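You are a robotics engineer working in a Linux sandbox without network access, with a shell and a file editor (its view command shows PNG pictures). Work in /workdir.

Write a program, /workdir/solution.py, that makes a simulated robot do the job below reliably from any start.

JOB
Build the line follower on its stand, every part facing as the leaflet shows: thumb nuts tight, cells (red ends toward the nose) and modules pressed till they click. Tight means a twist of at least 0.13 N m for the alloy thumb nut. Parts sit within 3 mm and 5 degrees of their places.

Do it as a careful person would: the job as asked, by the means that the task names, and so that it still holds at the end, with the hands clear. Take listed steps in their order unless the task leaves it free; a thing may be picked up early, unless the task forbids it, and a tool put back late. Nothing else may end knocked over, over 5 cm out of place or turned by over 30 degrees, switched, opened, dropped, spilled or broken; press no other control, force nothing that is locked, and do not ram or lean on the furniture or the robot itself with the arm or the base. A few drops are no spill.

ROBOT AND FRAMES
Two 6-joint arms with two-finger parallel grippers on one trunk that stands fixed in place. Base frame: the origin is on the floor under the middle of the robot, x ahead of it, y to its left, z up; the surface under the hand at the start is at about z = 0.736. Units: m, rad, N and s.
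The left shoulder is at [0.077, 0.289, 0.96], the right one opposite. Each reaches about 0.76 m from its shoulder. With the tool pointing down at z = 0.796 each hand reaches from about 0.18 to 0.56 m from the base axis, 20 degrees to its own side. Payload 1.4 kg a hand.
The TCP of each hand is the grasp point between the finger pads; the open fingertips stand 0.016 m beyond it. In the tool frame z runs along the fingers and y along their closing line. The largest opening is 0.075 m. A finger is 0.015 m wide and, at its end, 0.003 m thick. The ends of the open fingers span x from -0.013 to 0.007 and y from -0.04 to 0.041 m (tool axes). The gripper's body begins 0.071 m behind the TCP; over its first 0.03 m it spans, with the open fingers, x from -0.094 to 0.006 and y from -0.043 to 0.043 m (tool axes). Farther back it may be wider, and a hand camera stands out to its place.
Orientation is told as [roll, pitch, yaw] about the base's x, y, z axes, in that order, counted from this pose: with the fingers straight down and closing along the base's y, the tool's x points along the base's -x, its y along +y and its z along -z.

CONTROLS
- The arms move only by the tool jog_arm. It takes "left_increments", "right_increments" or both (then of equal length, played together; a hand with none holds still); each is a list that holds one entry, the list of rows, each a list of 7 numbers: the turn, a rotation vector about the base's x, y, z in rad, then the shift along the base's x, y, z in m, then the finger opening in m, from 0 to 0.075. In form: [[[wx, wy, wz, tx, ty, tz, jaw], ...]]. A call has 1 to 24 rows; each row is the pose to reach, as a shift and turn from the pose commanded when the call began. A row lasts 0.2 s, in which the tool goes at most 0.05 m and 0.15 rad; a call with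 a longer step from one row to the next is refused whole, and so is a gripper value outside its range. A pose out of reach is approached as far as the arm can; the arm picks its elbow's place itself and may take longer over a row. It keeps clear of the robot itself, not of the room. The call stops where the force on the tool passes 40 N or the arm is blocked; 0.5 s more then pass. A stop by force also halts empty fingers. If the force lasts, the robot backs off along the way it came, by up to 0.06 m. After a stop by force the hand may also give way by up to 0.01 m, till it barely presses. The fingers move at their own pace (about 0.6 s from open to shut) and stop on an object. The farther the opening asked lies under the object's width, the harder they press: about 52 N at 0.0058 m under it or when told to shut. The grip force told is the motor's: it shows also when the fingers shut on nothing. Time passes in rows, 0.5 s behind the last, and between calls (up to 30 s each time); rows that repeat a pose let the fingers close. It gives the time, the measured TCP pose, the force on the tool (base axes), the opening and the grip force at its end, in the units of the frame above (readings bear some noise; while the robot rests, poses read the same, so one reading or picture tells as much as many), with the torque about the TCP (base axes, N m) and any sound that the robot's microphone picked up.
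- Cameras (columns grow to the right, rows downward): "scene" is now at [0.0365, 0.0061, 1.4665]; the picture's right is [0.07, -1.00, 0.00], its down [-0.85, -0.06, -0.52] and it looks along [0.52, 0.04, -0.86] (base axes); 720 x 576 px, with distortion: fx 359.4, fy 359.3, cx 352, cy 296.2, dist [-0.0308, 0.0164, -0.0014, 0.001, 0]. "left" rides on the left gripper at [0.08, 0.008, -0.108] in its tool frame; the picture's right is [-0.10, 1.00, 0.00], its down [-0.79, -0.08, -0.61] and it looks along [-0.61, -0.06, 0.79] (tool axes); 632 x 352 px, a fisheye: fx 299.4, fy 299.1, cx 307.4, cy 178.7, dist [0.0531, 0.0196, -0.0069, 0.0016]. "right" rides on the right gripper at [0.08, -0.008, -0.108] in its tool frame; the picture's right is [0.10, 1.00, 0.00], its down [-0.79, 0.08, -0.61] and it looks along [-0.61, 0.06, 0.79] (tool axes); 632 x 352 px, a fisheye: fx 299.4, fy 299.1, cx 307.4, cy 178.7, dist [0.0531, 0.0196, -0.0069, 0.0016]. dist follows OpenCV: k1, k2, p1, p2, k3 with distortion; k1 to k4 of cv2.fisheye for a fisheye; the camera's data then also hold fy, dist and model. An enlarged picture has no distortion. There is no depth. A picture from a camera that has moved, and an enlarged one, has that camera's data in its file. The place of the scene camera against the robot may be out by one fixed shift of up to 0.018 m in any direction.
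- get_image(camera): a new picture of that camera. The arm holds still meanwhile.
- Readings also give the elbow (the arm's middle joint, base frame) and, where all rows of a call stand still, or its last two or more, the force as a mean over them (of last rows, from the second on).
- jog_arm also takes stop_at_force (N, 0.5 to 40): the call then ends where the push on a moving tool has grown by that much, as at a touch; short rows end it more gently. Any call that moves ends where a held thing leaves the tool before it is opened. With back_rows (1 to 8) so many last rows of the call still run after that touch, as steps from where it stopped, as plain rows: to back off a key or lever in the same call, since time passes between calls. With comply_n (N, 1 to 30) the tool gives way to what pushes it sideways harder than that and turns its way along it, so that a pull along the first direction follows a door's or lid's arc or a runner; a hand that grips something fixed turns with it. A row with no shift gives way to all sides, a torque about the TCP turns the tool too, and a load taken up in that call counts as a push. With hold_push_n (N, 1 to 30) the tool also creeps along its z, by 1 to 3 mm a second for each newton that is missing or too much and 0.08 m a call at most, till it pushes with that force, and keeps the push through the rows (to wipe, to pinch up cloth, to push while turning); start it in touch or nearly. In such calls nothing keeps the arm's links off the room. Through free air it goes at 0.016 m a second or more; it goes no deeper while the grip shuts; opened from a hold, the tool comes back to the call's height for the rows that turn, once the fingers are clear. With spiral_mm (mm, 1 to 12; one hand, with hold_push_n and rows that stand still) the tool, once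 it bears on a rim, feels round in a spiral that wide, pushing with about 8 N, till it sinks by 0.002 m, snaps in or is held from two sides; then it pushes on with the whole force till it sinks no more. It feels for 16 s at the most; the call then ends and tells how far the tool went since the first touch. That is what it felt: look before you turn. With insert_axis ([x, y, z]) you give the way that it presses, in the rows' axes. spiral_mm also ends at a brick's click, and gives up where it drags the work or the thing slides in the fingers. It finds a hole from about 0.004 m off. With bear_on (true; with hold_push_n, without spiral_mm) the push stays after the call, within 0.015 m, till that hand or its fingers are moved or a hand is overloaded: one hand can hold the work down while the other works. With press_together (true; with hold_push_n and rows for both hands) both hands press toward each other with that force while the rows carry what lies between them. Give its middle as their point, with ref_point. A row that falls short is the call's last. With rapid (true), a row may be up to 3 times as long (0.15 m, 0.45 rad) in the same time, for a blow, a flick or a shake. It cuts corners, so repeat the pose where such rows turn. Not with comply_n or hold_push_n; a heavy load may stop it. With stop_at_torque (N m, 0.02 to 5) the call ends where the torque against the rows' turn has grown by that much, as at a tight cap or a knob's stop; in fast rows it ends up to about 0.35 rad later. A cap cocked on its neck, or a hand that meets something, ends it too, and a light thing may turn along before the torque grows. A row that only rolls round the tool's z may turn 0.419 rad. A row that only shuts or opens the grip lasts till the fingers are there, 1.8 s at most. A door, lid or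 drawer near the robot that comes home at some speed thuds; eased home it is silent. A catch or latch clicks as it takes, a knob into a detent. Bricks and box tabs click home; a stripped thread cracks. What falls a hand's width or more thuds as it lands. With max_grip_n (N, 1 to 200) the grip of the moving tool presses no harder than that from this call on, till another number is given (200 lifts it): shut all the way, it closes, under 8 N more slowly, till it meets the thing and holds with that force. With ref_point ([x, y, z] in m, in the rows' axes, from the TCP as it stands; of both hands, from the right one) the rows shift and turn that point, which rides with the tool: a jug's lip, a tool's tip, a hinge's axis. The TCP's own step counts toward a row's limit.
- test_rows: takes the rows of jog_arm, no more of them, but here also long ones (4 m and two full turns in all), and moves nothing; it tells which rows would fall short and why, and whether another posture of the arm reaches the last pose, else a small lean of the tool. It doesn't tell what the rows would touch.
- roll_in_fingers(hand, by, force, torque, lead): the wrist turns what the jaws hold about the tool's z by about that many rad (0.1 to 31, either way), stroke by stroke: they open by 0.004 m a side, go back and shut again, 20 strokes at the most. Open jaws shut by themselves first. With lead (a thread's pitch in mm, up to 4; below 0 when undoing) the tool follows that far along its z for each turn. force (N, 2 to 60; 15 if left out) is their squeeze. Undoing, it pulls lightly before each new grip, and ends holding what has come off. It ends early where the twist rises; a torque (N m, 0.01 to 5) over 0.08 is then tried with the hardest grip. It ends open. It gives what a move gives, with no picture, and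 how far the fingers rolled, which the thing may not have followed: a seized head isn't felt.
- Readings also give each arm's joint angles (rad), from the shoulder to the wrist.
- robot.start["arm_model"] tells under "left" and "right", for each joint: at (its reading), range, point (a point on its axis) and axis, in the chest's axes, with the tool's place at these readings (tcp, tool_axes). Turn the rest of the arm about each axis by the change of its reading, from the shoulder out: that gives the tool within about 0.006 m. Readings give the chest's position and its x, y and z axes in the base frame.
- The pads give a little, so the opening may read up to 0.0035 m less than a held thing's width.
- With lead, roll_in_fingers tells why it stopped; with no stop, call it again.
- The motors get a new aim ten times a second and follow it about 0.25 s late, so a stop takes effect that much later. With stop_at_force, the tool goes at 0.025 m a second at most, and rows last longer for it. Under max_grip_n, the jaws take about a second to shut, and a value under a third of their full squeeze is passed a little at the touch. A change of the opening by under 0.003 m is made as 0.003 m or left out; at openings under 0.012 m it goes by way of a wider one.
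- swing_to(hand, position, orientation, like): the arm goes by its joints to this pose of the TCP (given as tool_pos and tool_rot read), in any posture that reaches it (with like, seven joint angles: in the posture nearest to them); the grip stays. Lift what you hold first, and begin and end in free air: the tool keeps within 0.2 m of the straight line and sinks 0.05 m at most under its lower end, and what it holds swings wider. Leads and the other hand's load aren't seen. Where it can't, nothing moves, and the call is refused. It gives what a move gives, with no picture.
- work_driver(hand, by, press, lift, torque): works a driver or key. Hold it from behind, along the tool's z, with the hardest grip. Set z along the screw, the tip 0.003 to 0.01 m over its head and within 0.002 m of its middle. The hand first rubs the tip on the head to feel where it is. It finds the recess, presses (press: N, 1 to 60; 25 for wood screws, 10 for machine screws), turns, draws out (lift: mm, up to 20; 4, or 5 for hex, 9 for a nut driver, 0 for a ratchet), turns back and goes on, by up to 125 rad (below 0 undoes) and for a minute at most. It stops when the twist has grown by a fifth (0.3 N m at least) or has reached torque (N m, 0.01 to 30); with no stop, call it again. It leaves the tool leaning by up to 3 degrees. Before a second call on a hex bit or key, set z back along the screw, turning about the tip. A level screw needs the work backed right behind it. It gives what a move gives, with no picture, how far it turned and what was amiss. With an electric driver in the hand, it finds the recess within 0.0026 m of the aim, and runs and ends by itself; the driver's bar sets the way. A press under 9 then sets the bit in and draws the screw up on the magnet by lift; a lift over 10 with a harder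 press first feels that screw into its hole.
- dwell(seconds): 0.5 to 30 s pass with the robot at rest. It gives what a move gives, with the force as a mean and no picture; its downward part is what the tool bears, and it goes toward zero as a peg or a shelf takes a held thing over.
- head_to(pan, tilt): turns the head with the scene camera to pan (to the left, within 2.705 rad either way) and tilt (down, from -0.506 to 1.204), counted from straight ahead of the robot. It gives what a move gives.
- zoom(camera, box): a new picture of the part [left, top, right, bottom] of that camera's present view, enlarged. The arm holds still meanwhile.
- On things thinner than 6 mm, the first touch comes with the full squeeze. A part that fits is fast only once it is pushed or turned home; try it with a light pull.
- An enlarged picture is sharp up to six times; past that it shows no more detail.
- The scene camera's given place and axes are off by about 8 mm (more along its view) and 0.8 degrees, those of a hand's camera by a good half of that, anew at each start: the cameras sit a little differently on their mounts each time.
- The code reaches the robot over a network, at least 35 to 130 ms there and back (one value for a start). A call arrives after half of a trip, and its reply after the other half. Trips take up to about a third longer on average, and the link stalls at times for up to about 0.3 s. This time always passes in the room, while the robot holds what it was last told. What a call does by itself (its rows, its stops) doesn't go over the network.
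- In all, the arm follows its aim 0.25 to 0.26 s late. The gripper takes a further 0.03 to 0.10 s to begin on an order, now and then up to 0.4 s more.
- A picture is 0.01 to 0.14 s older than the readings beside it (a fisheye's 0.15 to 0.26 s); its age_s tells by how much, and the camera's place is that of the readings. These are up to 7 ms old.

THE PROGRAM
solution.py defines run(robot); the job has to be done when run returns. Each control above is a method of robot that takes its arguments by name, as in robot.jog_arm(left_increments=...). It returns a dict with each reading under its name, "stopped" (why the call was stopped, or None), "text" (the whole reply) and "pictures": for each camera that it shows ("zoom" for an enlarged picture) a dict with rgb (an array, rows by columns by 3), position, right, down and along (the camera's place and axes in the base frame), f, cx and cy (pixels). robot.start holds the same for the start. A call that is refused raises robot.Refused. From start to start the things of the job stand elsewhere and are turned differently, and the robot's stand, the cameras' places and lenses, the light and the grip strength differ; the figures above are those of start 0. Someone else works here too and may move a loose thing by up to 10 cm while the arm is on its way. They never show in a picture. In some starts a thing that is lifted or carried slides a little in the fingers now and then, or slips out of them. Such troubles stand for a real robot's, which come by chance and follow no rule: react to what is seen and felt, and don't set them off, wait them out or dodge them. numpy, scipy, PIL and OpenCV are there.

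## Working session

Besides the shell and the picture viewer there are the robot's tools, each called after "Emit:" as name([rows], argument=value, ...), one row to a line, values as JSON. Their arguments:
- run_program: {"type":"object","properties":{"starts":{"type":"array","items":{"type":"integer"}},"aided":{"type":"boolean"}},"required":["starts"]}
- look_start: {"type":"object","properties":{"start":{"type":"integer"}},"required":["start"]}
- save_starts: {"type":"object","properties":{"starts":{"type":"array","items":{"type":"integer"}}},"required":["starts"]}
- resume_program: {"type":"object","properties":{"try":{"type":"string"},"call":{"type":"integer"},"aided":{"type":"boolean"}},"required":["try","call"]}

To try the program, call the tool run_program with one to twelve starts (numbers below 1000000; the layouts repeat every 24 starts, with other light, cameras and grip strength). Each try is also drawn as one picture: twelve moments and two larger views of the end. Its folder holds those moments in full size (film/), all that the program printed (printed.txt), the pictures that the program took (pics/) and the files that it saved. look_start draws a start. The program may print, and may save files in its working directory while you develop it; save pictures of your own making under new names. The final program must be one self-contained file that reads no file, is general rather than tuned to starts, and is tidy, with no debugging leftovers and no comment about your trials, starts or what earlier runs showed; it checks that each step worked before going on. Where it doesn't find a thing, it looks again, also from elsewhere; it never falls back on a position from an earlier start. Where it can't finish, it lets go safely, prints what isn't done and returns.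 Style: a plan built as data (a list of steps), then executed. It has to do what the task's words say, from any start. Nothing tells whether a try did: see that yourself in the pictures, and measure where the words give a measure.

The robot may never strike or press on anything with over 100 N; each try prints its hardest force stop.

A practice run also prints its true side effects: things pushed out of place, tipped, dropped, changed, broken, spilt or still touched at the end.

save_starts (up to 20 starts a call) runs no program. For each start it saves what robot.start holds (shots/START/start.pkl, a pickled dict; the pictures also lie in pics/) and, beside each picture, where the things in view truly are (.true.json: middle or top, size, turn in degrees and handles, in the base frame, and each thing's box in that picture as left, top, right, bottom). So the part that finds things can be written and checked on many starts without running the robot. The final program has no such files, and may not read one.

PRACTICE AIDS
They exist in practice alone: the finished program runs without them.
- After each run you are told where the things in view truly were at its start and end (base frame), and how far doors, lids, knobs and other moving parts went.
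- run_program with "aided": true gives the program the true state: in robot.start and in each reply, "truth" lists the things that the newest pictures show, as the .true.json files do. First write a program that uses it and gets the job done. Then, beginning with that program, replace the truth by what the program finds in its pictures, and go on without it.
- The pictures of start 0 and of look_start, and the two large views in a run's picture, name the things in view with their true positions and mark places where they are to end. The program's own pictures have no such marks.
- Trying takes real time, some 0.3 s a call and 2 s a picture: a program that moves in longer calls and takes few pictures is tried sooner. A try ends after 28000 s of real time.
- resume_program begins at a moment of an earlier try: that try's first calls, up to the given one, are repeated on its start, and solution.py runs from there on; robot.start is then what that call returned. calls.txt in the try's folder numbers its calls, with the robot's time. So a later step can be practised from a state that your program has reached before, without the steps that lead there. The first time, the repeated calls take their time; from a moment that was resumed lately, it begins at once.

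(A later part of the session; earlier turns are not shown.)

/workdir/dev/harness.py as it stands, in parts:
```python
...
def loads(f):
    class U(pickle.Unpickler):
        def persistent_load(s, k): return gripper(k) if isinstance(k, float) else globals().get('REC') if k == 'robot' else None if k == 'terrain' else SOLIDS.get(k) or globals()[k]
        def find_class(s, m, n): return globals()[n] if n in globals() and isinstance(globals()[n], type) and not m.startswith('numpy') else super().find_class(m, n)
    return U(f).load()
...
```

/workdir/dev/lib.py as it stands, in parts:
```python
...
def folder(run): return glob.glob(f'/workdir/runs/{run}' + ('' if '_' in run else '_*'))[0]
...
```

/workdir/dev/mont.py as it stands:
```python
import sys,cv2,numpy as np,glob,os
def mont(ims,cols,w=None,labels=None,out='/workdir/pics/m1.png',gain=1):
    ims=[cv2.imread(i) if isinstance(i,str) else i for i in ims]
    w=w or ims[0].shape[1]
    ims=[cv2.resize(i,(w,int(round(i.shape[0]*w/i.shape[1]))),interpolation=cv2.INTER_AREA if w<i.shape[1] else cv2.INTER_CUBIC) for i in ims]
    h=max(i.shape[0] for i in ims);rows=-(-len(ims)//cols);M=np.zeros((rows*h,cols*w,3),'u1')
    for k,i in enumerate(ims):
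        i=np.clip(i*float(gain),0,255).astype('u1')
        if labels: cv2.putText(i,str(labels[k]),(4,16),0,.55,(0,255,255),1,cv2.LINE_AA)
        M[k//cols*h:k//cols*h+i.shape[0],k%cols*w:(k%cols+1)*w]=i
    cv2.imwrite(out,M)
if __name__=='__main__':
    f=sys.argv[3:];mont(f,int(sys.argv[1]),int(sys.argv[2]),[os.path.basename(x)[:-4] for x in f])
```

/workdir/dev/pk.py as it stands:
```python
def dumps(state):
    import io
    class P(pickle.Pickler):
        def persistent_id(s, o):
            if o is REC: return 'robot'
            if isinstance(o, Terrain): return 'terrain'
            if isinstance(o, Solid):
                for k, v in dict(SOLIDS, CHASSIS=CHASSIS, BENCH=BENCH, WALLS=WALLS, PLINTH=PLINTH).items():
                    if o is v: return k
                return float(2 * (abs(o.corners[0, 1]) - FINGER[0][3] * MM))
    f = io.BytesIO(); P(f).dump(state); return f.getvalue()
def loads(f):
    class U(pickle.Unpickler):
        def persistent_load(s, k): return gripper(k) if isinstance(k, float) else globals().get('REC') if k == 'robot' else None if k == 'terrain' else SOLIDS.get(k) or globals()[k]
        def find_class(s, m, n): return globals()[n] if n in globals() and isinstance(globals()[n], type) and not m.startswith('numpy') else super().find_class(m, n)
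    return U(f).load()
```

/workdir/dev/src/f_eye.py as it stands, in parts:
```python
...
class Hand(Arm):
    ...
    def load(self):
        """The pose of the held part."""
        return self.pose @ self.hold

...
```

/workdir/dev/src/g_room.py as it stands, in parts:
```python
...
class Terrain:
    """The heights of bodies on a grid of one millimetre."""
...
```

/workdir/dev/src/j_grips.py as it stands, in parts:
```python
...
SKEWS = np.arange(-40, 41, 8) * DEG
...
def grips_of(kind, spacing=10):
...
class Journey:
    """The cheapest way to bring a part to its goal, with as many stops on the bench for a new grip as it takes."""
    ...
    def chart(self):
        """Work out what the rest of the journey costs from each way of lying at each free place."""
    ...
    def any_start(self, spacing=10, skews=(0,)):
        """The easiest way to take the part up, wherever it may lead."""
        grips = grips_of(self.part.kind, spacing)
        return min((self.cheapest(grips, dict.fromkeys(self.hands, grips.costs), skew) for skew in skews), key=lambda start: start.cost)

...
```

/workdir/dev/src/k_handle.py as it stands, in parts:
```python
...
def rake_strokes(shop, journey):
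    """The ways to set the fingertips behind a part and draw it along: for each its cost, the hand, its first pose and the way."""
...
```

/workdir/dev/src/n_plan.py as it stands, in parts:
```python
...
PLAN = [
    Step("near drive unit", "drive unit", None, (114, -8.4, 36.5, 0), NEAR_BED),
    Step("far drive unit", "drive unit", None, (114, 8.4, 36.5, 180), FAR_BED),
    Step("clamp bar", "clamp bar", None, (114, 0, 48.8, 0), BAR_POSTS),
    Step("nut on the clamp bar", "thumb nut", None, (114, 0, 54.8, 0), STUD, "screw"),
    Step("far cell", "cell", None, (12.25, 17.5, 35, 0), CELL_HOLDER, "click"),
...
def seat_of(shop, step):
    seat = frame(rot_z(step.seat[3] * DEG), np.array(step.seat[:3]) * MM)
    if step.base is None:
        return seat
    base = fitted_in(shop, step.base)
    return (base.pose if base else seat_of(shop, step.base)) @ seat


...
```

Emit:
run_program(starts=[50,51,53,57,58,60,63,66,67,68,69,70], aided=true)

```text
start 50: the program ran to its end; ended at 1157 s after 648 calls; force stops 0; side effects: none; picture: runs/048_start50/film.png
truly, at the start (base frame, m): drive unit middle [0.548, 0.145, 0.787], turned -98.0 degrees; drive unit middle [0.534, 0.046, 0.787], turned -98.0 degrees; clamp bar middle [0.521, 0.227, 0.77], turned -98.0 degrees; upper deck middle [0.514, -0.444, 0.771], turned -98.0 degrees; lithium cell middle [0.385, -0.081, 0.764], turned 44.0 degrees; line sensor middle [0.595, -0.193, 0.762], turned 132.0 degrees; lithium cell middle [0.445, 0.05, 0.764], turned -98.0 degrees; line sensor middle [0.43, -0.532, 0.762], turned 71.0 degrees; alloy thumb nut middle [0.586, -0.352, 0.761], turned -173.0 degrees; alloy thumb nut middle [0.223, -0.404, 0.749], turned 89.0 degrees; alloy thumb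 nut middle [0.386, -0.559, 0.761], turned -111.0 degrees; controller board middle [0.298, -0.295, 0.75], turned -63.0 degrees; driver module middle [0.475, -0.587, 0.764], turned 131.0 degrees; buzzer module middle [0.364, -0.516, 0.764], turned 80.0 degrees; range sensor middle [0.596, -0.501, 0.763], turned -33.0 degrees; robot chassis middle [0.487, -0.166, 0.792], turned -98.0 degrees
truly, at the end (base frame, m): drive unit middle [0.511, -0.285, 0.791], turned 82.0 degrees; drive unit middle [0.431, -0.273, 0.791], turned -98.0 degrees; clamp bar middle [0.471, -0.278, 0.806], turned 82.0 degrees; upper deck middle [0.485, -0.178, 0.813], turned -98.0 degrees; lithium cell middle [0.502, -0.18, 0.79], turned -98.0 degrees; line sensor middle [0.531, -0.057, 0.789], turned 82.0 degrees; lithium cell middle [0.467, -0.175, 0.79], turned -98.0 degrees; line sensor middle [0.474, -0.049, 0.789], turned 82.0 degrees; alloy thumb nut middle [0.493, -0.118, 0.818], turned -170.0 degrees; alloy thumb nut middle [0.476, -0.237, 0.818], turned 117.0 degrees; alloy thumb nut middle [0.47, -0.279, 0.815], turned 41.0 degrees; controller board middle [0.481, -0.207, 0.821], turned -98.0 degrees; driver module middle [0.485, -0.176, 0.823], turned -99.0 degrees; buzzer module middle [0.489, -0.148, 0.824], turned 82.0 degrees; range sensor middle [0.497, -0.089, 0.797], turned -100.0 degrees; robot chassis middle [0.486, -0.166, 0.792], turned -98.0 degrees
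TROUBLE the thumb nut is no longer where it was
calls 648 sim 1157 real 1844

start 51: the program ran to its end; ended at 1501 s after 770 calls; force stops 0; side effects: none; picture: runs/048_start51/film.png
truly, at the start (base frame, m): drive unit middle [0.613, 0.167, 0.779], turned -99.0 degrees; drive unit middle [0.596, 0.068, 0.779], turned -99.0 degrees; clamp bar middle [0.589, 0.249, 0.762], turned -100.0 degrees; upper deck middle [0.563, -0.421, 0.763], turned -100.0 degrees; lithium cell middle [0.462, 0.108, 0.756], turned 84.0 degrees; line sensor middle [0.44, -0.304, 0.754], turned -100.0 degrees; lithium cell middle [0.675, -0.029, 0.756], turned -163.0 degrees; line sensor middle [0.66, -0.434, 0.754], turned 24.0 degrees; alloy thumb nut middle [0.573, -0.316, 0.753], turned 71.0 degrees; alloy thumb nut middle [0.361, -0.529, 0.753], turned -5.0 degrees; alloy thumb nut middle [0.44, -0.608, 0.741], turned 149.0 degrees; controller board middle [0.411, -0.352, 0.754], turned -96.0 degrees; driver module middle [0.356, -0.573, 0.744], turned 112.0 degrees; buzzer module middle [0.501, -0.38, 0.756], turned -14.0 degrees; range sensor middle [0.316, -0.497, 0.743], turned 132.0 degrees; robot chassis middle [0.543, -0.143, 0.784], turned -100.0 degrees
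truly, at the end (base frame, m): drive unit middle [0.565, -0.261, 0.783], turned 81.0 degrees; drive unit middle [0.485, -0.248, 0.783], turned -99.0 degrees; clamp bar middle [0.524, -0.255, 0.798], turned -99.0 degrees; upper deck middle [0.541, -0.154, 0.805], turned -100.0 degrees; lithium cell middle [0.524, -0.151, 0.782], turned -99.0 degrees; line sensor middle [0.59, -0.035, 0.78], turned -100.0 degrees; lithium cell middle [0.558, -0.157, 0.782], turned -99.0 degrees; line sensor middle [0.533, -0.025, 0.78], turned -99.0 degrees; alloy thumb nut middle [0.531, -0.214, 0.81], turned 37.0 degrees; alloy thumb nut middle [0.525, -0.255, 0.807], turned -117.0 degrees; alloy thumb nut middle [0.551, -0.095, 0.81], turned 166.0 degrees; controller board middle [0.535, -0.183, 0.813], turned -99.0 degrees; driver module middle [0.541, -0.152, 0.815], turned -99.0 degrees; buzzer module middle [0.546, -0.123, 0.816], turned -100.0 degrees; range sensor middle [0.556, -0.065, 0.789], turned -99.0 degrees
calls 770 sim 1501 real 2347

start 53: the program ran to its end; ended at 1375 s after 808 calls; force stops 0; side effects: none; picture: runs/048_start53/film.png
truly, at the start (base frame, m): drive unit middle [0.511, 0.385, 0.788], turned -87.0 degrees; drive unit middle [0.516, 0.285, 0.788], turned -87.0 degrees; clamp bar middle [0.47, 0.46, 0.771], turned -87.0 degrees; upper deck middle [0.586, -0.201, 0.773], turned -87.0 degrees; lithium cell middle [0.374, 0.367, 0.765], turned 135.0 degrees; line sensor middle [0.643, -0.069, 0.763], turned -170.0 degrees; lithium cell middle [0.607, 0.117, 0.765], turned 60.0 degrees; line sensor middle [0.45, -0.265, 0.763], turned 32.0 degrees; alloy thumb nut middle [0.636, -0.109, 0.762], turned -32.0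 degrees; alloy thumb nut middle [0.366, -0.11, 0.75], turned 22.0 degrees; alloy thumb nut middle [0.526, -0.395, 0.75], turned 18.0 degrees; controller board middle [0.502, -0.226, 0.763], turned -167.0 degrees; driver module middle [0.587, -0.312, 0.765], turned -141.0 degrees; buzzer module middle [0.324, -0.287, 0.752], turned 39.0 degrees; range sensor middle [0.422, -0.366, 0.764], turned -97.0 degrees; robot chassis middle [0.508, 0.067, 0.793], turned -87.0 degrees
truly, at the end (base frame, m): drive unit middle [0.555, -0.045, 0.792], turned 92.0 degrees; drive unit middle [0.474, -0.05, 0.792], turned -87.0 degrees; clamp bar middle [0.514, -0.047, 0.808], turned -84.0 degrees; upper deck middle [0.508, 0.055, 0.815], turned -87.0 degrees; lithium cell middle [0.491, 0.054, 0.791], turned -87.0 degrees; line sensor middle [0.531, 0.182, 0.79], turned -88.0 degrees; lithium cell middle [0.526, 0.056, 0.791], turned -87.0 degrees; line sensor middle [0.473, 0.179, 0.79], turned 93.0 degrees; alloy thumb nut middle [0.309, -0.043, 0.752], turned 10.0 degrees; alloy thumb nut middle [0.506, 0.115, 0.819], turned -2.0 degrees; alloy thumb nut middle [0.514, -0.047, 0.817], turned 179.0 degrees; controller board middle [0.51, 0.026, 0.823], turned -87.0 degrees; driver module middle [0.508, 0.057, 0.825], turned -87.0 degrees; buzzer module middle [0.507, 0.086, 0.825], turned 93.0 degrees; range sensor middle [0.504, 0.145, 0.798], turned -87.0 degrees
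TROUBLE the fingers have missed the thumb nut
TROUBLE the thumb nut is no longer where it was
TROUBLE the thumb nut is no longer where it was
TROUBLE the thumb nut is no longer where it was
FAILED at step 8
TROUBLE the range sensor does not click
TROUBLE the range sensor does not click
calls 808 sim 1375 real 2104

start 57: the program ran to its end; ended at 1289 s after 682 calls; force stops 0; side effects: none; picture: runs/048_start57/film.png
truly, at the start (base frame, m): drive unit middle [0.533, 0.276, 0.791], turned -90.0 degrees; drive unit middle [0.534, 0.176, 0.791], turned -90.0 degrees; clamp bar middle [0.495, 0.352, 0.774], turned -90.0 degrees; upper deck middle [0.584, -0.312, 0.775], turned -90.0 degrees; lithium cell middle [0.528, 0.426, 0.756], turned 21.0 degrees; line sensor middle [0.618, -0.117, 0.766], turned -115.0 degrees; lithium cell middle [0.633, 0.167, 0.768], turned -56.0 degrees; line sensor middle [0.636, -0.432, 0.766], turned -151.0 degrees; alloy thumb nut middle [0.562, -0.2, 0.765], turned 126.0 degrees; alloy thumb nut middle [0.406, -0.236, 0.765], turned -30.0 degrees; alloy thumb nut middle [0.329, -0.041, 0.753], turned 143.0 degrees; controller board middle [0.42, -0.457, 0.766], turned -178.0 degrees; driver module middle [0.396, -0.147, 0.768], turned -122.0 degrees; buzzer module middle [0.651, -0.341, 0.768], turned 133.0 degrees; range sensor middle [0.382, -0.301, 0.764], turned -180.0 degrees
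truly, at the end (base frame, m): drive unit middle [0.477, -0.155, 0.795], turned -90.0 degrees; drive unit middle [0.559, -0.156, 0.795], turned 90.0 degrees; clamp bar middle [0.518, -0.155, 0.81], turned -88.0 degrees; upper deck middle [0.518, -0.054, 0.817], turned -90.0 degrees; lithium cell middle [0.535, -0.053, 0.794], turned -90.0 degrees; line sensor middle [0.547, 0.073, 0.792], turned -90.0 degrees; lithium cell middle [0.5, -0.053, 0.794], turned -90.0 degrees; line sensor middle [0.489, 0.073, 0.792], turned 90.0 degrees; alloy thumb nut middle [0.518, 0.007, 0.822], turned -31.0 degrees; alloy thumb nut middle [0.518, -0.155, 0.819], turned -59.0 degrees; alloy thumb nut middle [0.327, -0.039, 0.753], turned 143.0 degrees; controller board middle [0.518, -0.083, 0.825], turned -90.0 degrees; driver module middle [0.518, -0.052, 0.827], turned -90.0 degrees; buzzer module middle [0.518, -0.023, 0.828], turned -90.0 degrees; range sensor middle [0.518, 0.037, 0.801], turned -89.0 degrees
TROUBLE there is no way to grip the thumb nut
TROUBLE there is no way to grip the thumb nut
TROUBLE there is no way to grip the thumb nut
TROUBLE there is no way to grip the thumb nut
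FAILED at step 8
calls 682 sim 1289 real 2034

start 58: the program ran to its end; ended at 1511 s after 846 calls; force stops 0; side effects: none; picture: runs/048_start58/film.png
truly, at the start (base frame, m): drive unit middle [0.466, 0.317, 0.791], turned -80.0 degrees; drive unit middle [0.483, 0.219, 0.791], turned -80.0 degrees; clamp bar middle [0.415, 0.386, 0.774], turned -80.0 degrees; upper deck middle [0.614, -0.254, 0.775], turned -80.0 degrees; lithium cell middle [0.335, 0.424, 0.764], turned 118.0 degrees; line sensor middle [0.622, -0.088, 0.766], turned -166.0 degrees; lithium cell middle [0.391, 0.139, 0.768], turned -73.0 degrees; line sensor middle [0.634, -0.388, 0.766], turned -73.0 degrees; alloy thumb nut middle [0.476, -0.202, 0.765], turned 177.0 degrees; alloy thumb nut middle [0.293, -0.031, 0.753], turned 128.0 degrees; alloy thumb nut middle [0.398, -0.051, 0.765], turned -153.0 degrees; controller board middle [0.394, -0.157, 0.763], turned 102.0 degrees; driver module middle [0.389, -0.277, 0.756], turned -24.0 degrees; buzzer module middle [0.679, -0.231, 0.768], turned 148.0 degrees; range sensor middle [0.582, -0.441, 0.755], turned 101.0 degrees
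truly, at the end (base frame, m): drive unit middle [0.564, -0.104, 0.795], turned 100.0 degrees; drive unit middle [0.483, -0.118, 0.795], turned -80.0 degrees; clamp bar middle [0.523, -0.111, 0.81], turned -77.0 degrees; upper deck middle [0.504, -0.01, 0.817], turned -80.0 degrees; lithium cell middle [0.488, -0.014, 0.794], turned -80.0 degrees; line sensor middle [0.512, 0.118, 0.792], turned -80.0 degrees; lithium cell middle [0.522, -0.008, 0.794], turned -80.0 degrees; line sensor middle [0.455, 0.108, 0.792], turned -80.0 degrees; alloy thumb nut middle [0.495, 0.048, 0.822], turned 101.0 degrees; alloy thumb nut middle [0.516, -0.07, 0.822], turned -81.0 degrees; alloy thumb nut middle [0.523, -0.111, 0.819], turned 87.0 degrees; controller board middle [0.509, -0.039, 0.825], turned -79.0 degrees; driver module middle [0.504, -0.008, 0.827], turned -80.0 degrees; buzzer module middle [0.499, 0.02, 0.827], turned 100.0 degrees; range sensor middle [0.49, 0.078, 0.801], turned -80.0 degrees
TROUBLE the thumb nut is no longer where it was
TROUBLE the thumb nut is no longer where it was
calls 846 sim 1511 real 2254

start 60: the program ran to its end; ended at 1413 s after 771 calls; force stops 0; side effects: none; picture: runs/048_start60/film.png
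truly, at the start (base frame, m): drive unit middle [0.47, 0.47, 0.778], turned -82.0 degrees; drive unit middle [0.483, 0.371, 0.778], turned -82.0 degrees; clamp bar middle [0.422, 0.541, 0.761], turned -82.0 degrees; upper deck middle [0.598, -0.106, 0.762], turned -82.0 degrees; lithium cell middle [0.395, 0.635, 0.743], turned 73.0 degrees; line sensor middle [0.446, -0.031, 0.753], turned -82.0 degrees; lithium cell middle [0.587, 0.363, 0.755], turned 76.0 degrees; line sensor middle [0.651, -0.199, 0.753], turned -152.0 degrees; alloy thumb nut middle [0.594, 0.145, 0.752], turned -96.0 degrees; alloy thumb nut middle [0.513, -0.158, 0.752], turned -167.0 degrees; alloy thumb nut middle [0.367, -0.098, 0.74], turned -113.0 degrees; controller board middle [0.412, -0.262, 0.749], turned -88.0 degrees; driver module middle [0.569, -0.238, 0.755], turned -52.0 degrees; buzzer module middle [0.556, -0.177, 0.755], turned -75.0 degrees; range sensor middle [0.483, -0.277, 0.754], turned -78.0 degrees; robot chassis middle [0.496, 0.154, 0.783], turned -82.0 degrees
truly, at the end (base frame, m): drive unit middle [0.553, 0.046, 0.782], turned 97.0 degrees; drive unit middle [0.472, 0.035, 0.782], turned -82.0 degrees; clamp bar middle [0.512, 0.041, 0.797], turned -80.0 degrees; upper deck middle [0.498, 0.141, 0.804], turned -82.0 degrees; lithium cell middle [0.515, 0.144, 0.781], turned -82.0 degrees; line sensor middle [0.509, 0.271, 0.78], turned -82.0 degrees; lithium cell middle [0.481, 0.14, 0.781], turned -82.0 degrees; line sensor middle [0.452, 0.263, 0.78], turned -82.0 degrees; alloy thumb nut middle [0.49, 0.201, 0.809], turned -25.0 degrees; alloy thumb nut middle [0.506, 0.083, 0.809], turned -178.0 degrees; alloy thumb nut middle [0.512, 0.041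, 0.806], turned -115.0 degrees; controller board middle [0.501, 0.112, 0.812], turned -82.0 degrees; driver module middle [0.497, 0.143, 0.814], turned -82.0 degrees; buzzer module middle [0.493, 0.172, 0.815], turned -82.0 degrees; range sensor middle [0.486, 0.231, 0.788], turned -82.0 degrees
TROUBLE the deck slipped out of the fingers
calls 771 sim 1413 real 2195

start 63: the program did not end by itself; ended at 1007 s after 523 calls; force stops 0; side effects: none; picture: runs/048_start63/film.png
truly, at the start (base frame, m): drive unit middle [0.491, 0.499, 0.782], turned -78.0 degrees; drive unit middle [0.511, 0.401, 0.782], turned -78.0 degrees; clamp bar middle [0.439, 0.567, 0.765], turned -79.0 degrees; upper deck middle [0.654, -0.068, 0.766], turned -79.0 degrees; lithium cell middle [0.357, 0.483, 0.759], turned -9.0 degrees; line sensor middle [0.535, 0.001, 0.757], turned -174.0 degrees; lithium cell middle [0.426, 0.376, 0.759], turned -79.0 degrees; line sensor middle [0.482, -0.147, 0.757], turned -15.0 degrees; alloy thumb nut middle [0.635, 0.154, 0.756], turned -15.0 degrees; alloy thumb nut middle [0.374, -0.043, 0.744], turned -6.0 degrees; alloy thumb nut middle [0.496, -0.276, 0.746], turned -7.0 degrees; controller board middle [0.632, -0.287, 0.745], turned -133.0 degrees; driver module middle [0.697, -0.238, 0.747], turned 9.0 degrees; buzzer module middle [0.743, -0.08, 0.759], turned -48.0 degrees; range sensor middle [0.431, -0.01, 0.751], turned -170.0 degrees; robot chassis middle [0.537, 0.185, 0.787], turned -79.0 degrees
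truly, at the end (base frame, m): drive unit middle [0.599, 0.081, 0.786], turned 101.0 degrees; drive unit middle [0.518, 0.065, 0.786], turned -79.0 degrees; clamp bar middle [0.559, 0.073, 0.801], turned -78.0 degrees; upper deck middle [0.539, 0.174, 0.808], turned -79.0 degrees; lithium cell middle [0.556, 0.176, 0.785], turned -79.0 degrees; line sensor middle [0.535, 0.001, 0.757], turned -174.0 degrees; lithium cell middle [0.522, 0.17, 0.785], turned -79.0 degrees; line sensor middle [0.482, -0.147, 0.757], turned -15.0 degrees; alloy thumb nut middle [0.528, 0.232, 0.813], turned -35.0 degrees; alloy thumb nut middle [0.559, 0.073, 0.81], turned -36.0 degrees; alloy thumb nut middle [0.551, 0.114, 0.813], turned -53.0 degrees; controller board middle [0.632, -0.287, 0.745], turned -133.0 degrees; driver module middle [0.697, -0.238, 0.747], turned 9.0 degrees; buzzer module middle [0.743, -0.08, 0.759], turned -48.0 degrees; range sensor middle [0.43, -0.01, 0.751], turned -169.0 degrees; robot chassis middle [0.537, 0.185, 0.787], turned -79.0 degrees

start 66: the program ran to its end; ended at 753 s after 406 calls; force stops 0; side effects: none; picture: runs/048_start66/film.png
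truly, at the start (base frame, m): drive unit middle [0.469, 0.491, 0.787], turned -79.0 degrees; drive unit middle [0.488, 0.393, 0.787], turned -79.0 degrees; clamp bar middle [0.417, 0.56, 0.769], turned -79.0 degrees; upper deck middle [0.629, -0.076, 0.771], turned -79.0 degrees; lithium cell middle [0.351, 0.619, 0.751], turned -133.0 degrees; line sensor middle [0.633, 0.134, 0.761], turned -172.0 degrees; lithium cell middle [0.403, 0.368, 0.763], turned -79.0 degrees; line sensor middle [0.621, -0.236, 0.761], turned 69.0 degrees; alloy thumb nut middle [0.487, -0.041, 0.76], turned -87.0 degrees; alloy thumb nut middle [0.43, -0.071, 0.76], turned -68.0 degrees; alloy thumb nut middle [0.677, -0.194, 0.76], turned 18.0 degrees; controller board middle [0.443, -0.281, 0.749], turned -35.0 degrees; driver module middle [0.71, -0.123, 0.763], turned -165.0 degrees; buzzer module middle [0.418, -0.23, 0.751], turned -109.0 degrees; range sensor middle [0.373, 0.022, 0.75], turned 13.0 degrees; robot chassis middle [0.513, 0.177, 0.791], turned -79.0 degrees
truly, at the end (base frame, m): drive unit middle [0.574, 0.073, 0.791], turned 101.0 degrees; drive unit middle [0.493, 0.058, 0.79], turned -79.0 degrees; clamp bar middle [0.533, 0.065, 0.806], turned -80.0 degrees; upper deck middle [0.284, 0.225, 0.747], turned -19.0 degrees; lithium cell middle [0.497, 0.162, 0.789], turned -79.0 degrees; line sensor middle [0.311, 0.118, 0.749], turned 71.0 degrees; lithium cell middle [0.532, 0.169, 0.789], turned -79.0 degrees; line sensor middle [0.621, -0.236, 0.761], turned 69.0 degrees; alloy thumb nut middle [0.487, -0.041, 0.76], turned -87.0 degrees; alloy thumb nut middle [0.534, 0.065, 0.815], turned 89.0 degrees; alloy thumb nut middle [0.677, -0.194, 0.76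], turned 18.0 degrees; controller board middle [0.443, -0.281, 0.749], turned -35.0 degrees; driver module middle [0.71, -0.123, 0.763], turned -165.0 degrees; buzzer module middle [0.418, -0.23, 0.751], turned -109.0 degrees; range sensor middle [0.373, 0.022, 0.75], turned 13.0 degrees
TROUBLE the cell is no longer where it was
TROUBLE the deck does not show in the fingers
TROUBLE the deck slipped out of the fingers
TROUBLE there is no way to grip the deck
TROUBLE there is no way to grip the deck
FAILED at step 6
calls 406 sim 753 real 1278

start 67: the program ran to its end; ended at 1594 s after 860 calls; force stops 0; side effects: none; picture: runs/048_start67/film.png
truly, at the start (base frame, m): drive unit middle [0.461, 0.467, 0.784], turned -82.0 degrees; drive unit middle [0.475, 0.368, 0.784], turned -82.0 degrees; clamp bar middle [0.413, 0.538, 0.767], turned -82.0 degrees; upper deck middle [0.59, -0.109, 0.768], turned -82.0 degrees; lithium cell middle [0.372, 0.182, 0.761], turned -124.0 degrees; line sensor middle [0.611, 0.001, 0.759], turned -172.0 degrees; lithium cell middle [0.381, 0.295, 0.761], turned -72.0 degrees; line sensor middle [0.336, 0.063, 0.747], turned 38.0 degrees; alloy thumb nut middle [0.605, 0.05, 0.758], turned -119.0 degrees; alloy thumb nut middle [0.403, -0.037, 0.758], turned 5.0 degrees; alloy thumb nut middle [0.659, -0.079, 0.758], turned 143.0 degrees; controller board middle [0.674, -0.179, 0.759], turned -93.0 degrees; driver module middle [0.494, -0.203, 0.761], turned -109.0 degrees; buzzer module middle [0.417, -0.138, 0.761], turned -149.0 degrees; range sensor middle [0.596, -0.289, 0.753], turned -96.0 degrees; robot chassis middle [0.488, 0.15, 0.789], turned -82.0 degrees
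truly, at the end (base frame, m): drive unit middle [0.544, 0.042, 0.788], turned 98.0 degrees; drive unit middle [0.463, 0.031, 0.788], turned -82.0 degrees; clamp bar middle [0.503, 0.037, 0.803], turned -86.0 degrees; upper deck middle [0.489, 0.138, 0.81], turned -82.0 degrees; lithium cell middle [0.472, 0.136, 0.787], turned -82.0 degrees; line sensor middle [0.501, 0.267, 0.785], turned -82.0 degrees; lithium cell middle [0.507, 0.14, 0.787], turned -82.0 degrees; line sensor middle [0.257, 0.269, 0.747], turned 69.0 degrees; alloy thumb nut middle [0.503, 0.037, 0.812], turned 138.0 degrees; alloy thumb nut middle [0.482, 0.197, 0.815], turned -53.0 degrees; alloy thumb nut middle [0.498, 0.079, 0.815], turned 152.0 degrees; controller board middle [0.493, 0.11, 0.818], turned -83.0 degrees; driver module middle [0.489, 0.14, 0.82], turned -83.0 degrees; buzzer module middle [0.485, 0.169, 0.82], turned -83.0 degrees; range sensor middle [0.478, 0.227, 0.794], turned -83.0 degrees
TROUBLE the driver is no longer where it was
TROUBLE the line sensor does not show in the fingers
TROUBLE the line sensor does not show in the fingers
TROUBLE the line sensor does not show in the fingers
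TROUBLE the line sensor does not show in the fingers
FAILED at step 14
TROUBLE the line sensor does not show in the fingers
calls 860 sim 1594 real 2470

start 68: the program ran to its end; ended at 2484 s after 1395 calls; force stops 0; side effects: none; picture: runs/048_start68/film.png
truly, at the start (base frame, m): drive unit middle [0.472, 0.401, 0.775], turned -79.0 degrees; drive unit middle [0.49, 0.303, 0.775], turned -79.0 degrees; clamp bar middle [0.421, 0.47, 0.758], turned -80.0 degrees; upper deck middle [0.625, -0.168, 0.759], turned -80.0 degrees; lithium cell middle [0.338, 0.34, 0.752], turned -139.0 degrees; line sensor middle [0.63, 0.119, 0.75], turned 119.0 degrees; lithium cell middle [0.404, 0.279, 0.752], turned -80.0 degrees; line sensor middle [0.415, -0.251, 0.738], turned -153.0 degrees; alloy thumb nut middle [0.659, 0.024, 0.749], turned 35.0 degrees; alloy thumb nut middle [0.3, -0.251, 0.737], turned 133.0 degrees; alloy thumb nut middle [0.663, -0.384, 0.737], turned 174.0 degrees; controller board middle [0.496, -0.381, 0.738], turned -16.0 degrees; driver module middle [0.514, -0.174, 0.752], turned -180.0 degrees; buzzer module middle [0.687, -0.267, 0.752], turned 170.0 degrees; range sensor middle [0.559, -0.257, 0.751], turned -36.0 degrees; robot chassis middle [0.512, 0.086, 0.78], turned -80.0 degrees
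truly, at the end (base frame, m): drive unit middle [0.572, -0.02, 0.779], turned 100.0 degrees; drive unit middle [0.492, -0.034, 0.779], turned -80.0 degrees; clamp bar middle [0.532, -0.027, 0.794], turned -77.0 degrees; upper deck middle [0.514, 0.074, 0.801], turned -80.0 degrees; lithium cell middle [0.497, 0.071, 0.778], turned -79.0 degrees; line sensor middle [0.63, 0.119, 0.75], turned 119.0 degrees; lithium cell middle [0.531, 0.077, 0.78], turned -80.0 degrees; line sensor middle [0.415, -0.251, 0.738], turned -153.0 degrees; alloy thumb nut middle [0.532, -0.026, 0.803], turned -9.0 degrees; alloy thumb nut middle [0.503, 0.133, 0.806], turned 135.0 degrees; alloy thumb nut middle [0.525, 0.015, 0.806], turned 129.0 degrees; controller board middle [0.496, -0.381, 0.738], turned -16.0 degrees; driver module middle [0.513, 0.076, 0.812], turned -80.0 degrees; buzzer module middle [0.508, 0.105, 0.813], turned -80.0 degrees; range sensor middle [0.558, -0.257, 0.751], turned -36.0 degrees
TROUBLE the cell does not click
TROUBLE the fingers have missed the cell
TROUBLE the fingers have missed the cell
TROUBLE the cell is no longer where it was
FAILED at step 4
TROUBLE the fingers have lost the thumb nut
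TROUBLE the buzzer does not click
TROUBLE the buzzer does not click
TROUBLE the buzzer does not click
TROUBLE the fingers do not get round the buzzer
FAILED at step 9
TROUBLE the driver does not click
TROUBLE the driver does not click
TROUBLE the driver does not click
TROUBLE the driver does not click
FAILED at step 10
calls 1395 sim 2484 real 3427

start 69: the program ran to its end; ended at 1455 s after 857 calls; force stops 0; side effects: none; picture: runs/048_start69/film.png
truly, at the start (base frame, m): drive unit middle [0.456, 0.486, 0.785], turned -78.0 degrees; drive unit middle [0.477, 0.388, 0.785], turned -78.0 degrees; clamp bar middle [0.404, 0.554, 0.768], turned -78.0 degrees; upper deck middle [0.623, -0.08, 0.769], turned -78.0 degrees; lithium cell middle [0.325, 0.255, 0.756], turned 165.0 degrees; line sensor middle [0.478, -0.025, 0.76], turned 161.0 degrees; lithium cell middle [0.568, 0.357, 0.762], turned -62.0 degrees; line sensor middle [0.363, 0.018, 0.748], turned -79.0 degrees; alloy thumb nut middle [0.433, 0.071, 0.759], turned 100.0 degrees; alloy thumb nut middle [0.325, 0.192, 0.747], turned -2.0 degrees; alloy thumb nut middle [0.575, -0.222, 0.759], turned -170.0 degrees; controller board middle [0.699, -0.125, 0.76], turned -100.0 degrees; driver module middle [0.634, -0.267, 0.75], turned -156.0 degrees; buzzer module middle [0.372, 0.054, 0.75], turned 83.0 degrees; range sensor middle [0.387, -0.072, 0.749], turned -22.0 degrees; robot chassis middle [0.504, 0.172, 0.79], turned -78.0 degrees
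truly, at the end (base frame, m): drive unit middle [0.567, 0.069, 0.789], turned 102.0 degrees; drive unit middle [0.488, 0.052, 0.789], turned -78.0 degrees; clamp bar middle [0.527, 0.061, 0.804], turned -76.0 degrees; upper deck middle [0.506, 0.161, 0.811], turned -78.0 degrees; lithium cell middle [0.489, 0.157, 0.788], turned -77.0 degrees; line sensor middle [0.508, 0.29, 0.787], turned 100.0 degrees; lithium cell middle [0.523, 0.164, 0.788], turned -78.0 degrees; line sensor middle [0.451, 0.278, 0.787], turned -78.0 degrees; alloy thumb nut middle [0.493, 0.219, 0.816], turned 86.0 degrees; alloy thumb nut middle [0.527, 0.061, 0.813], turned -6.0 degrees; alloy thumb nut middle [0.518, 0.102, 0.816], turned -101.0 degrees; controller board middle [0.512, 0.133, 0.819], turned -79.0 degrees; driver module middle [0.506, 0.163, 0.821], turned -79.0 degrees; buzzer module middle [0.5, 0.192, 0.822], turned 102.0 degrees; range sensor middle [0.487, 0.249, 0.795], turned -78.0 degrees
TROUBLE the range sensor is no longer where it was
TROUBLE the line sensor does not click
calls 857 sim 1456 real 2094

start 70: the program ran to its end; ended at 1459 s after 831 calls; force stops 0; side effects: none; picture: runs/048_start70/film.png
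truly, at the start (base frame, m): drive unit middle [0.503, 0.325, 0.786], turned -83.0 degrees; drive unit middle [0.515, 0.226, 0.786], turned -83.0 degrees; clamp bar middle [0.457, 0.397, 0.768], turned -83.0 degrees; upper deck middle [0.622, -0.253, 0.77], turned -83.0 degrees; lithium cell middle [0.378, 0.373, 0.763], turned 111.0 degrees; line sensor middle [0.471, -0.175, 0.761], turned -83.0 degrees; lithium cell middle [0.428, 0.207, 0.763], turned -83.0 degrees; line sensor middle [0.497, -0.473, 0.749], turned 124.0 degrees; alloy thumb nut middle [0.659, -0.065, 0.759], turned -131.0 degrees; alloy thumb nut middle [0.711, -0.223, 0.759], turned 149.0 degrees; alloy thumb nut middle [0.325, -0.032, 0.747], turned 124.0 degrees; controller board middle [0.569, -0.452, 0.748], turned -53.0 degrees; driver module middle [0.413, -0.065, 0.763], turned 1.0 degrees; buzzer module middle [0.679, -0.393, 0.763], turned -94.0 degrees; range sensor middle [0.382, -0.203, 0.75], turned -119.0 degrees; robot chassis middle [0.524, 0.008, 0.791], turned -83.0 degrees
truly, at the end (base frame, m): drive unit middle [0.58, -0.1, 0.79], turned 97.0 degrees; drive unit middle [0.498, -0.109, 0.79], turned -83.0 degrees; clamp bar middle [0.539, -0.105, 0.805], turned 96.0 degrees; upper deck middle [0.526, -0.003, 0.812], turned -82.0 degrees; lithium cell middle [0.543, -0.001, 0.789], turned -83.0 degrees; line sensor middle [0.539, 0.125, 0.787], turned 97.0 degrees; lithium cell middle [0.508, -0.006, 0.789], turned -83.0 degrees; line sensor middle [0.481, 0.118, 0.787], turned 97.0 degrees; alloy thumb nut middle [0.518, 0.056, 0.816], turned -140.0 degrees; alloy thumb nut middle [0.533, -0.063, 0.816], turned -128.0 degrees; alloy thumb nut middle [0.539, -0.105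, 0.814], turned 78.0 degrees; controller board middle [0.529, -0.032, 0.82], turned -82.0 degrees; driver module middle [0.526, -0.001, 0.822], turned -82.0 degrees; buzzer module middle [0.522, 0.028, 0.822], turned -83.0 degrees; range sensor middle [0.514, 0.086, 0.796], turned -82.0 degrees
calls 831 sim 1459 real 2135
```

```bash
cd /workdir/dev; tail -3 ../runs/048_start63/printed.txt; ./L 048_start63 150 | tail -3; ls ../runs/048_start63 | grep -v "^v0\|^cp_" | tr '\n' ' '; echo; echo "## 57"; ./L 048_start57 400 | grep PARTS;  ./L 048_start57 200 | awk '/STEP 8/,/STEP 9/' | head -4; echo "## 53"; ./L 048_start53 190 | awk '/STEP 8/,/STEP 9/' | grep -v "nudge\|look\|travel" | head -24
```

```text
[523 1006s] TRUTH thumb [-47.8 0.9 63.5] y44 t0 thumb [114.2 -0.2 60.5] y43 t0 thumb [72.4 0.1 63.5] y26 t0 chass [0. 0.4 37.5] y-0 t0
[523 1006s] done 8 219 s 104 calls
[523 1006s] === STEP 9 buzzer
calls.txt film film.png log.txt pics printed.txt snaps.pkl solution.py 
## 57
[39 113s] PARTS rang [258. -137. 5.] line [76. 100. 7.] driv [105. -122. 9.] thum [159. 44. 6.] thum [194. -113. 6.] cont [414. -100. 8.] line [391. 116. 7.] buzz [300. 132. 9.] cell [-208. 117. 8.] thum [84. -53. 24.] cell [-468. 14. -4.] LOST
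[462 922s] === STEP 8 rear nut on the deck
[462 922s] start thumb nut inf left width 17.8 0.0 skew -40.0 along [-0.12 0.98 0.13] tip [0. -1. 5.] 43
[462 922s] TROUBLE there is no way to grip the thumb nut
[462 922s] start thumb nut inf left width 17.8 0.0 skew -40.0 along [-0.12 0.98 0.13] tip [0. -1. 5.] 43
## 53
[455 815s] === STEP 8 rear nut on the deck
[455 815s] start thumb nut 6.08 right width 17.8 33.8 skew 0.0 along [-0.48 0.14 -0.87] tip [-1.08 0.29 5.07] 1
[460 824s] study [181.85 119.74 6.22] [('thum', 0, 550, 238, 0.91), ('thum', 0, 550, 238, 0.91), ('thum', 0, 546, 237, 0.93), ('thum', 0, 548, 238, 0.92)]
[460 824s] found off by [0. -0. 0.14 0.66 1.38 0.01]
[461 827s] at grip [0.25 -0.04 0.04 0.47 0.87 -0.12]
[461 827s] settled [0.25 -0.04 0.04 0.47 0.87 -0.12] [0.42 -8.38 2.84]
[462 828s] gripped 11.5 of 17.8 50.8
[462 828s] TROUBLE the fingers have missed the thumb nut
[464 830s] start thumb nut 6.53 right width 17.8 33.8 skew 0.0 along [-0.12 0.49 -0.87] tip [0.16 -0.6 4.07] 1
[467 834s] study [182.5 121.11 6.22] [('thum', 89, 266, 270, 0.93), ('thum', 0, 211, 269, 0.6), ('thum', 89, 266, 270, 0.93), ('thum', 90, 251, 273, 0.85)]
[467 834s] found off by [-88.02 18.92 -5.75 2.36 14.25 -1.39]
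[467 834s] start thumb nut 17.12 right width 17.8 22.8 skew 0.0 along [-0.18 0.57 -0.8] tip [-0.24 0.9 9.38] 43
[470 845s] study [180.53 116.42 8.79] [('thum', 89, 229, 277, 0.93), ('thum', 89, 229, 277, 0.93), ('thum', 89, 230, 278, 0.93), ('thum', 90, 221, 282, 0.82)]
[470 845s] found off by [0.02 -0.01 -0.14 -0.03 -0.56 0.05]
[471 848s] at grip [0.08 -0.22 -0.27 -1.41 0.61 -0.6]
[472 849s] settled [0.07 0.25 0.49 -0.65 0.71 0.08] [-0.35 1.12 -0.28]
[473 850s] gripped 16.7 of 17.8 51.1
[475 852s] held 0.94 [0. -0.24 -0.04 1.63 -0.08 0.08]
[475 852s] stop 11.76 False [100. -200. -3.28] tilt 90.0 along [-0.5 0.05 -0.86] 33.8
[477 856s] held 0.96 [-0. -0.09 0.05 0. 0.1 0.01]
[478 858s] put down [-0.49 -0.25 -0.33 2.42 -2.01 1.72] [1.93 -1.32 6.78]
[480 860s] start thumb nut 7.5 left width 17.8 33.8 skew 0.0 along [0.77 0.02 -0.64] tip [-0.54 0.94 5.26] 43
[485 869s] study [102.41 -201.98 -3.28] [('thum', 43, 406, 279, 0.08), ('thum', 90, -63, 278, 0.86), ('thum', 43, 406, 279, 0.08), ('thum', 43, 420, 284, 0.06)]
[486 869s] study [102.41 -201.98 -3.28] [('thum', 90, -71, 276, 0.78), ('thum', 90, -71, 276, 0.78), ('thum', 90, -77, 275, 0.51)]
```

```bash
cd /workdir/dev; tail -2 ../runs/048_start63/calls.txt | cut -c1-200; ./L 048_start53 150 | awk -F'[][ ]' '$2>=485 && $2<=520' | grep "study\|TROUB\|start" | sed "s/'thum', //g" | head -12; cat > f11.py <<'E'
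from lib import *
import resource
shop=loads(open(glob.glob(folder('048_start63')+'/cp_*after8.pkl')[0],'rb'));shop.ground=Terrain(shop.fixtures+shop.room)
p=[p for p in shop.parts if p.kind=='buzzer'][0]
def m(t): print(t,resource.getrusage(0).ru_maxrss//1024,'MB',round(time.process_time()),'s',flush=True)
m('0');J=Journey(shop,p,seat_of(shop,PLAN[9]));m('J');J.chart();m('chart');grips_of('buzzer',2.5);m('grips');print(J.any_start(2.5,SKEWS).cost);m('any');S=list(rake_strokes(shop,J));m(len(S))
E
python f11.py; ./M 048_start53 4 400 460 467 485 048_start57/39 >/dev/null
```

```text
522 1006.4 s jog_arm
523 1007.0 s zoom
[485 869s] study [102.41 -201.98 -3.28] [(43, 406, 279, 0.08), (90, -63, 278, 0.86), (43, 406, 279, 0.08), (43, 420, 2
[486 869s] study [102.41 -201.98 -3.28] [(90, -71, 276, 0.78), (90, -71, 276, 0.78), (90, -77, 275, 0.51)]
[486 869s] TROUBLE the thumb nut is no longer where it was
[487 871s] start thumb nut 7.73 left width 17.8 33.8 skew 0.0 along [0.75 0.19 -0.64] tip [-0.28 1.05 5.26] 43
[490 882s] study [102.29 -204.43 -3.27] [(43, 619, 288, 0.11), (90, -89, 273, 0.89), (43, 619, 288, 0.11), (43, 619, 2
[491 882s] study [102.29 -204.43 -3.27] [(90, -87, 275, 0.82), (90, -87, 275, 0.82), (90, -84, 270, 0.52)]
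[491 882s] TROUBLE the thumb nut is no longer where it was
[492 885s] start thumb nut 9.12 left width 17.8 33.8 skew 0.0 along [0.77 -0.02 -0.64] tip [-0.54 0.94 5.26] 43
[495 896s] study [102.02 -204.62 -3.28] [(43, 442, 283, 0.07), (90, -62, 278, 0.86), (43, 442, 283, 0.07), (43, 437, 2
[496 896s] study [102.02 -204.62 -3.28] [(90, -61, 278, 0.79), (90, -61, 278, 0.79), (90, -74, 270, 0.52)]
[496 896s] TROUBLE the thumb nut is no longer where it was
[497 898s] start buzzer 19.74 right width 16.0 32.0 skew 0.0 along [0.33 -0.45 -0.83] tip [1.19 0. 7.51] 109
0 124 MB 1 s
J 567 MB 1 s
chart 567 MB 8 s
grips 2015 MB 12 s
inf
any 2015 MB 12 s
29 2015 MB 19 s
```

View /workdir/pics/m1.png

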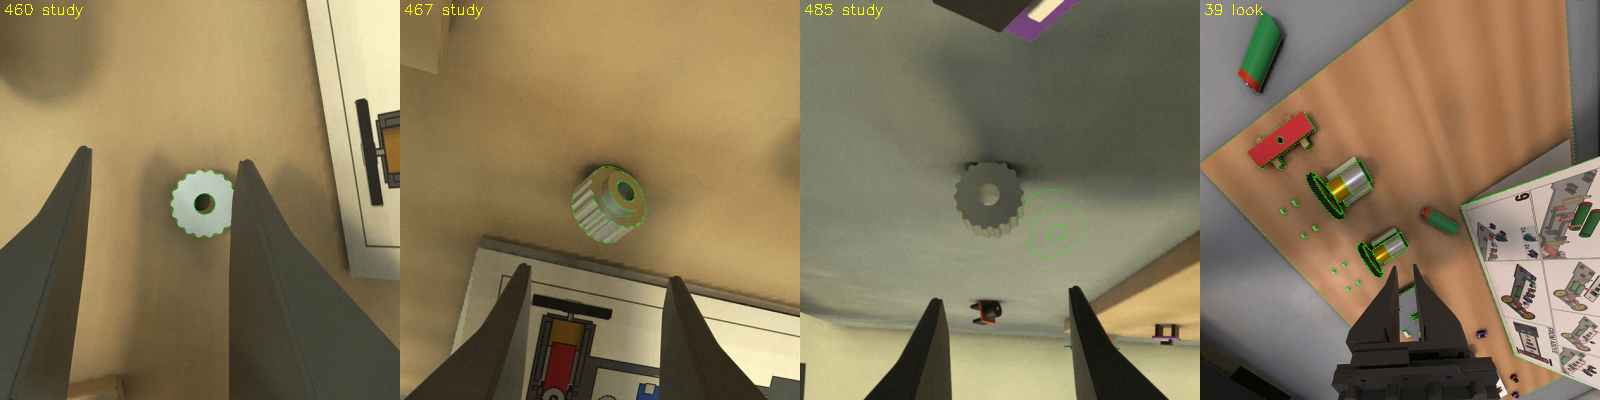

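```bash
cd /workdir/dev; echo "## 66"; ./L 048_start66 130 | awk '/STEP 6/,0' | grep -v "nudge\|look\|travel\|study" | head -30 | sed 's/^\[\([0-9]*\) [0-9]*s\]/\1/'; echo "## 67";  ./L 048_start67 130 | awk '/STEP 14/,0' | grep -v "nudge\|look\|travel\|study" | head -16 | sed 's/^\[\([0-9]*\) [0-9]*s\]/\1/'
```

```text
## 66
368 === STEP 6 upper deck
368 start deck 12.66 right width 48.7 59.0 skew 0.0 along [0. 0.57 -0.82] tip [13.5 5.82 4.99] 73
373 found off by [-0.11 -0.03 -0.24 0.12 0.02 -0.14]
374 at grip [0.68 0.03 0.14 0.17 0.79 0.26]
378 settled [0.72 0.06 0.15 0.02 1.19 1.04] [-0.52 2.04 0.21]
379 gripped 47.2 of 48.7 58.3
381 slide search 0.57 257.48 0.58 267.49 [0.11 -0.08 0.13 0.19 -0.05 -0.23]
381 held 0.57 [0.08 0.34 0.1 1. 0.02 0.04]
381 stop 8.59 False [-90. -220. -7.49] tilt 0.0 along [-0.51 0.29 -0.81] 59.0
383 held 0.83 [-0. -0.42 0.06 0.08 -0.02 -0.12]
384 put down [0.28 0.51 -0.12 -2.62 0.92 1.46] [1.58 -1.76 2.69]
386 start deck 4.06 left width 48.7 59.0 skew 0.0 along [-0.15 0.09 -0.98] tip [13.5 2.95 3.02] 73
391 found off by [0.06 -0.19 0.17 -0.88 2.33 -1.04]
392 at grip [0.11 -0.15 -0.27 0.43 0.51 1.02]
393 settled [0.05 -0.1 -0.21 0.2 0.17 0.79] [-2.75 -2.16 3.48]
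394 gripped 47.4 of 48.7 58.2
396 slide search 0.02 -100.0 0.26 -30.7 [-0.52 15.86 0.03 18.99 -4.12 -1.13]
396 held 0.26 [-0.44 15.44 0.03 19.2 -4.08 -1.17]
396 TROUBLE the deck does not show in the fingers
396 stop 8.31 False [-90. -220. -7.49] tilt 0.0 along [0.43 -0.01 -0.9] 64.7
397 SOUND stopped in row 1 (left hand): the held thing left the tool; the commanded pose is now the measured one
398 TROUBLE the deck slipped out of the fingers
403 start deck inf left width 58.0 0.0 skew -40.0 along [-0.01 -0. 1.] tip [1. 0. -1.] 73
403 TROUBLE there is no way to grip the deck
403 start deck inf left width 58.0 0.0 skew -40.0 along [-0.01 -0. 1.] tip [1. 0. -1.] 73
403 TROUBLE there is no way to grip the deck
## 67
832 === STEP 14 near line sensor
832 start line sensor 18.37 left width 24.0 40.0 skew 0.0 along [0.17 -0.3 -0.94] tip [1.79 0. 11.31] 145
835 found off by [0.01 0.05 0.21 -0.87 0.29 -0.13]
836 at grip [0.54 -0.28 -0.13 2.56 2. 1.73]
838 settled [-0.2 0.44 -0.15 -0.7 -0.51 0.65] [-3. -0.47 -0.02]
839 gripped 22.8 of 24.0 56.2
841 held 0.68 [-0.25 0.5 0.15 1.3 -0.04 0.17]
841 stop 16.5 False [170. -210. -4.41] tilt 138.37 along [0.33 0.19 -0.93] 40.0
843 slide search 0.19 -11.15 0.22 -4.59 [-0.28 -21.01 0.11 -3.69 -0.23 6.82]
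843 held 0.19 [0.25 -0.76 -0.14 -0.1 0.05 -0.12]
843 TROUBLE the line sensor does not show in the fingers
843 stop 5.33 False [20. -210. -4.41] tilt 138.37 along [0.37 -0. -0.93] 40.0
845 held 0.18 [-0.01 -0.11 0.01 0.07 -0. -0.]
845 TROUBLE the line sensor does not show in the fingers
845 stop 5.32 False [170. -210. -4.41] tilt 138.37 along [0.31 -0.18 -0.93] 40.0
847 held 0.2 [0.01 0.09 -0.01 0.04 0. 0.]
```

```bash
cd /workdir/dev; ./M 048_start66 4 400 391 396 402 403 048_start67/835 048_start67/841 048_start67/843 048_start67/847 >/dev/null; ./L 048_start66 200 | awk -F'[][ ]' '$2>=398 && $2<=403' | grep "study"; ./L 048_start60 130 | grep -B4 -A6 "TROUBLE the deck sl" | grep -v "look\|travel"; python - <<'E'
import pickle
L=pickle.load(open('../runs/048_start66/log.pkl','rb'))
for c in (391,394,395,396,397,398,403):
    n,k,e,_=L[c];print(c,n,e.get('left_finger_gap'),[(t['centre'],t.get('tilt')) for t in e.get('truth',[]) if 'deck' in t['name']])
E
```

```text
[402 739s] study [-75.15 -222.88 26.63] [('deck', 4, 8718, 9236, 0.25), ('deck', 4, 8718, 9236, 0.25)]
[403 739s] study [-90.77 -219.03 -5.] [('deck', 179, 14218, 9143, 0.99), ('deck', 179, 14218, 9143, 0.99), ('deck', 179, 14218, 9143, 0.99), ('deck', 0, 15383, 9104, 0.89)]
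[295 559s] held 0.61 [0.72 0.07 0.44 -0.74 -0.27 0.5]
[295 559s] stop 8.19 False [170. -220. -7.49] tilt 0.0 along [0.43 0.26 -0.86] 59.0
[296 564s] SOUND stopped in row 18 (right hand): the held thing left the tool; the commanded pose is now the measured one
[297 565s] TROUBLE the deck slipped out of the fingers
[301 569s] study [169.34 -219.75 10.5] [('deck', 0, 12748, 9320, 0.86), ('deck', 0, 12748, 9320, 0.86)]
[301 569s] start deck 3.88 left width 48.7 59.0 skew 0.0 along [0.07 0.04 -1.] tip [13.5 2.99 2.76] 1
391 zoom None [([0.281, 0.227, 0.747], 0)]
394 jog_arm 0.0474 [([0.281, 0.227, 0.747], 0)]
395 jog_arm 0.0488 [([0.284, 0.226, 0.764], 2)]
396 zoom None [([0.284, 0.225, 0.747], 0)]
397 jog_arm 0.0 [([0.284, 0.225, 0.747], 0)]
398 swing_to 0.0 [([0.284, 0.225, 0.747], 0)]
403 zoom None [([0.284, 0.225, 0.747], 0)]
```

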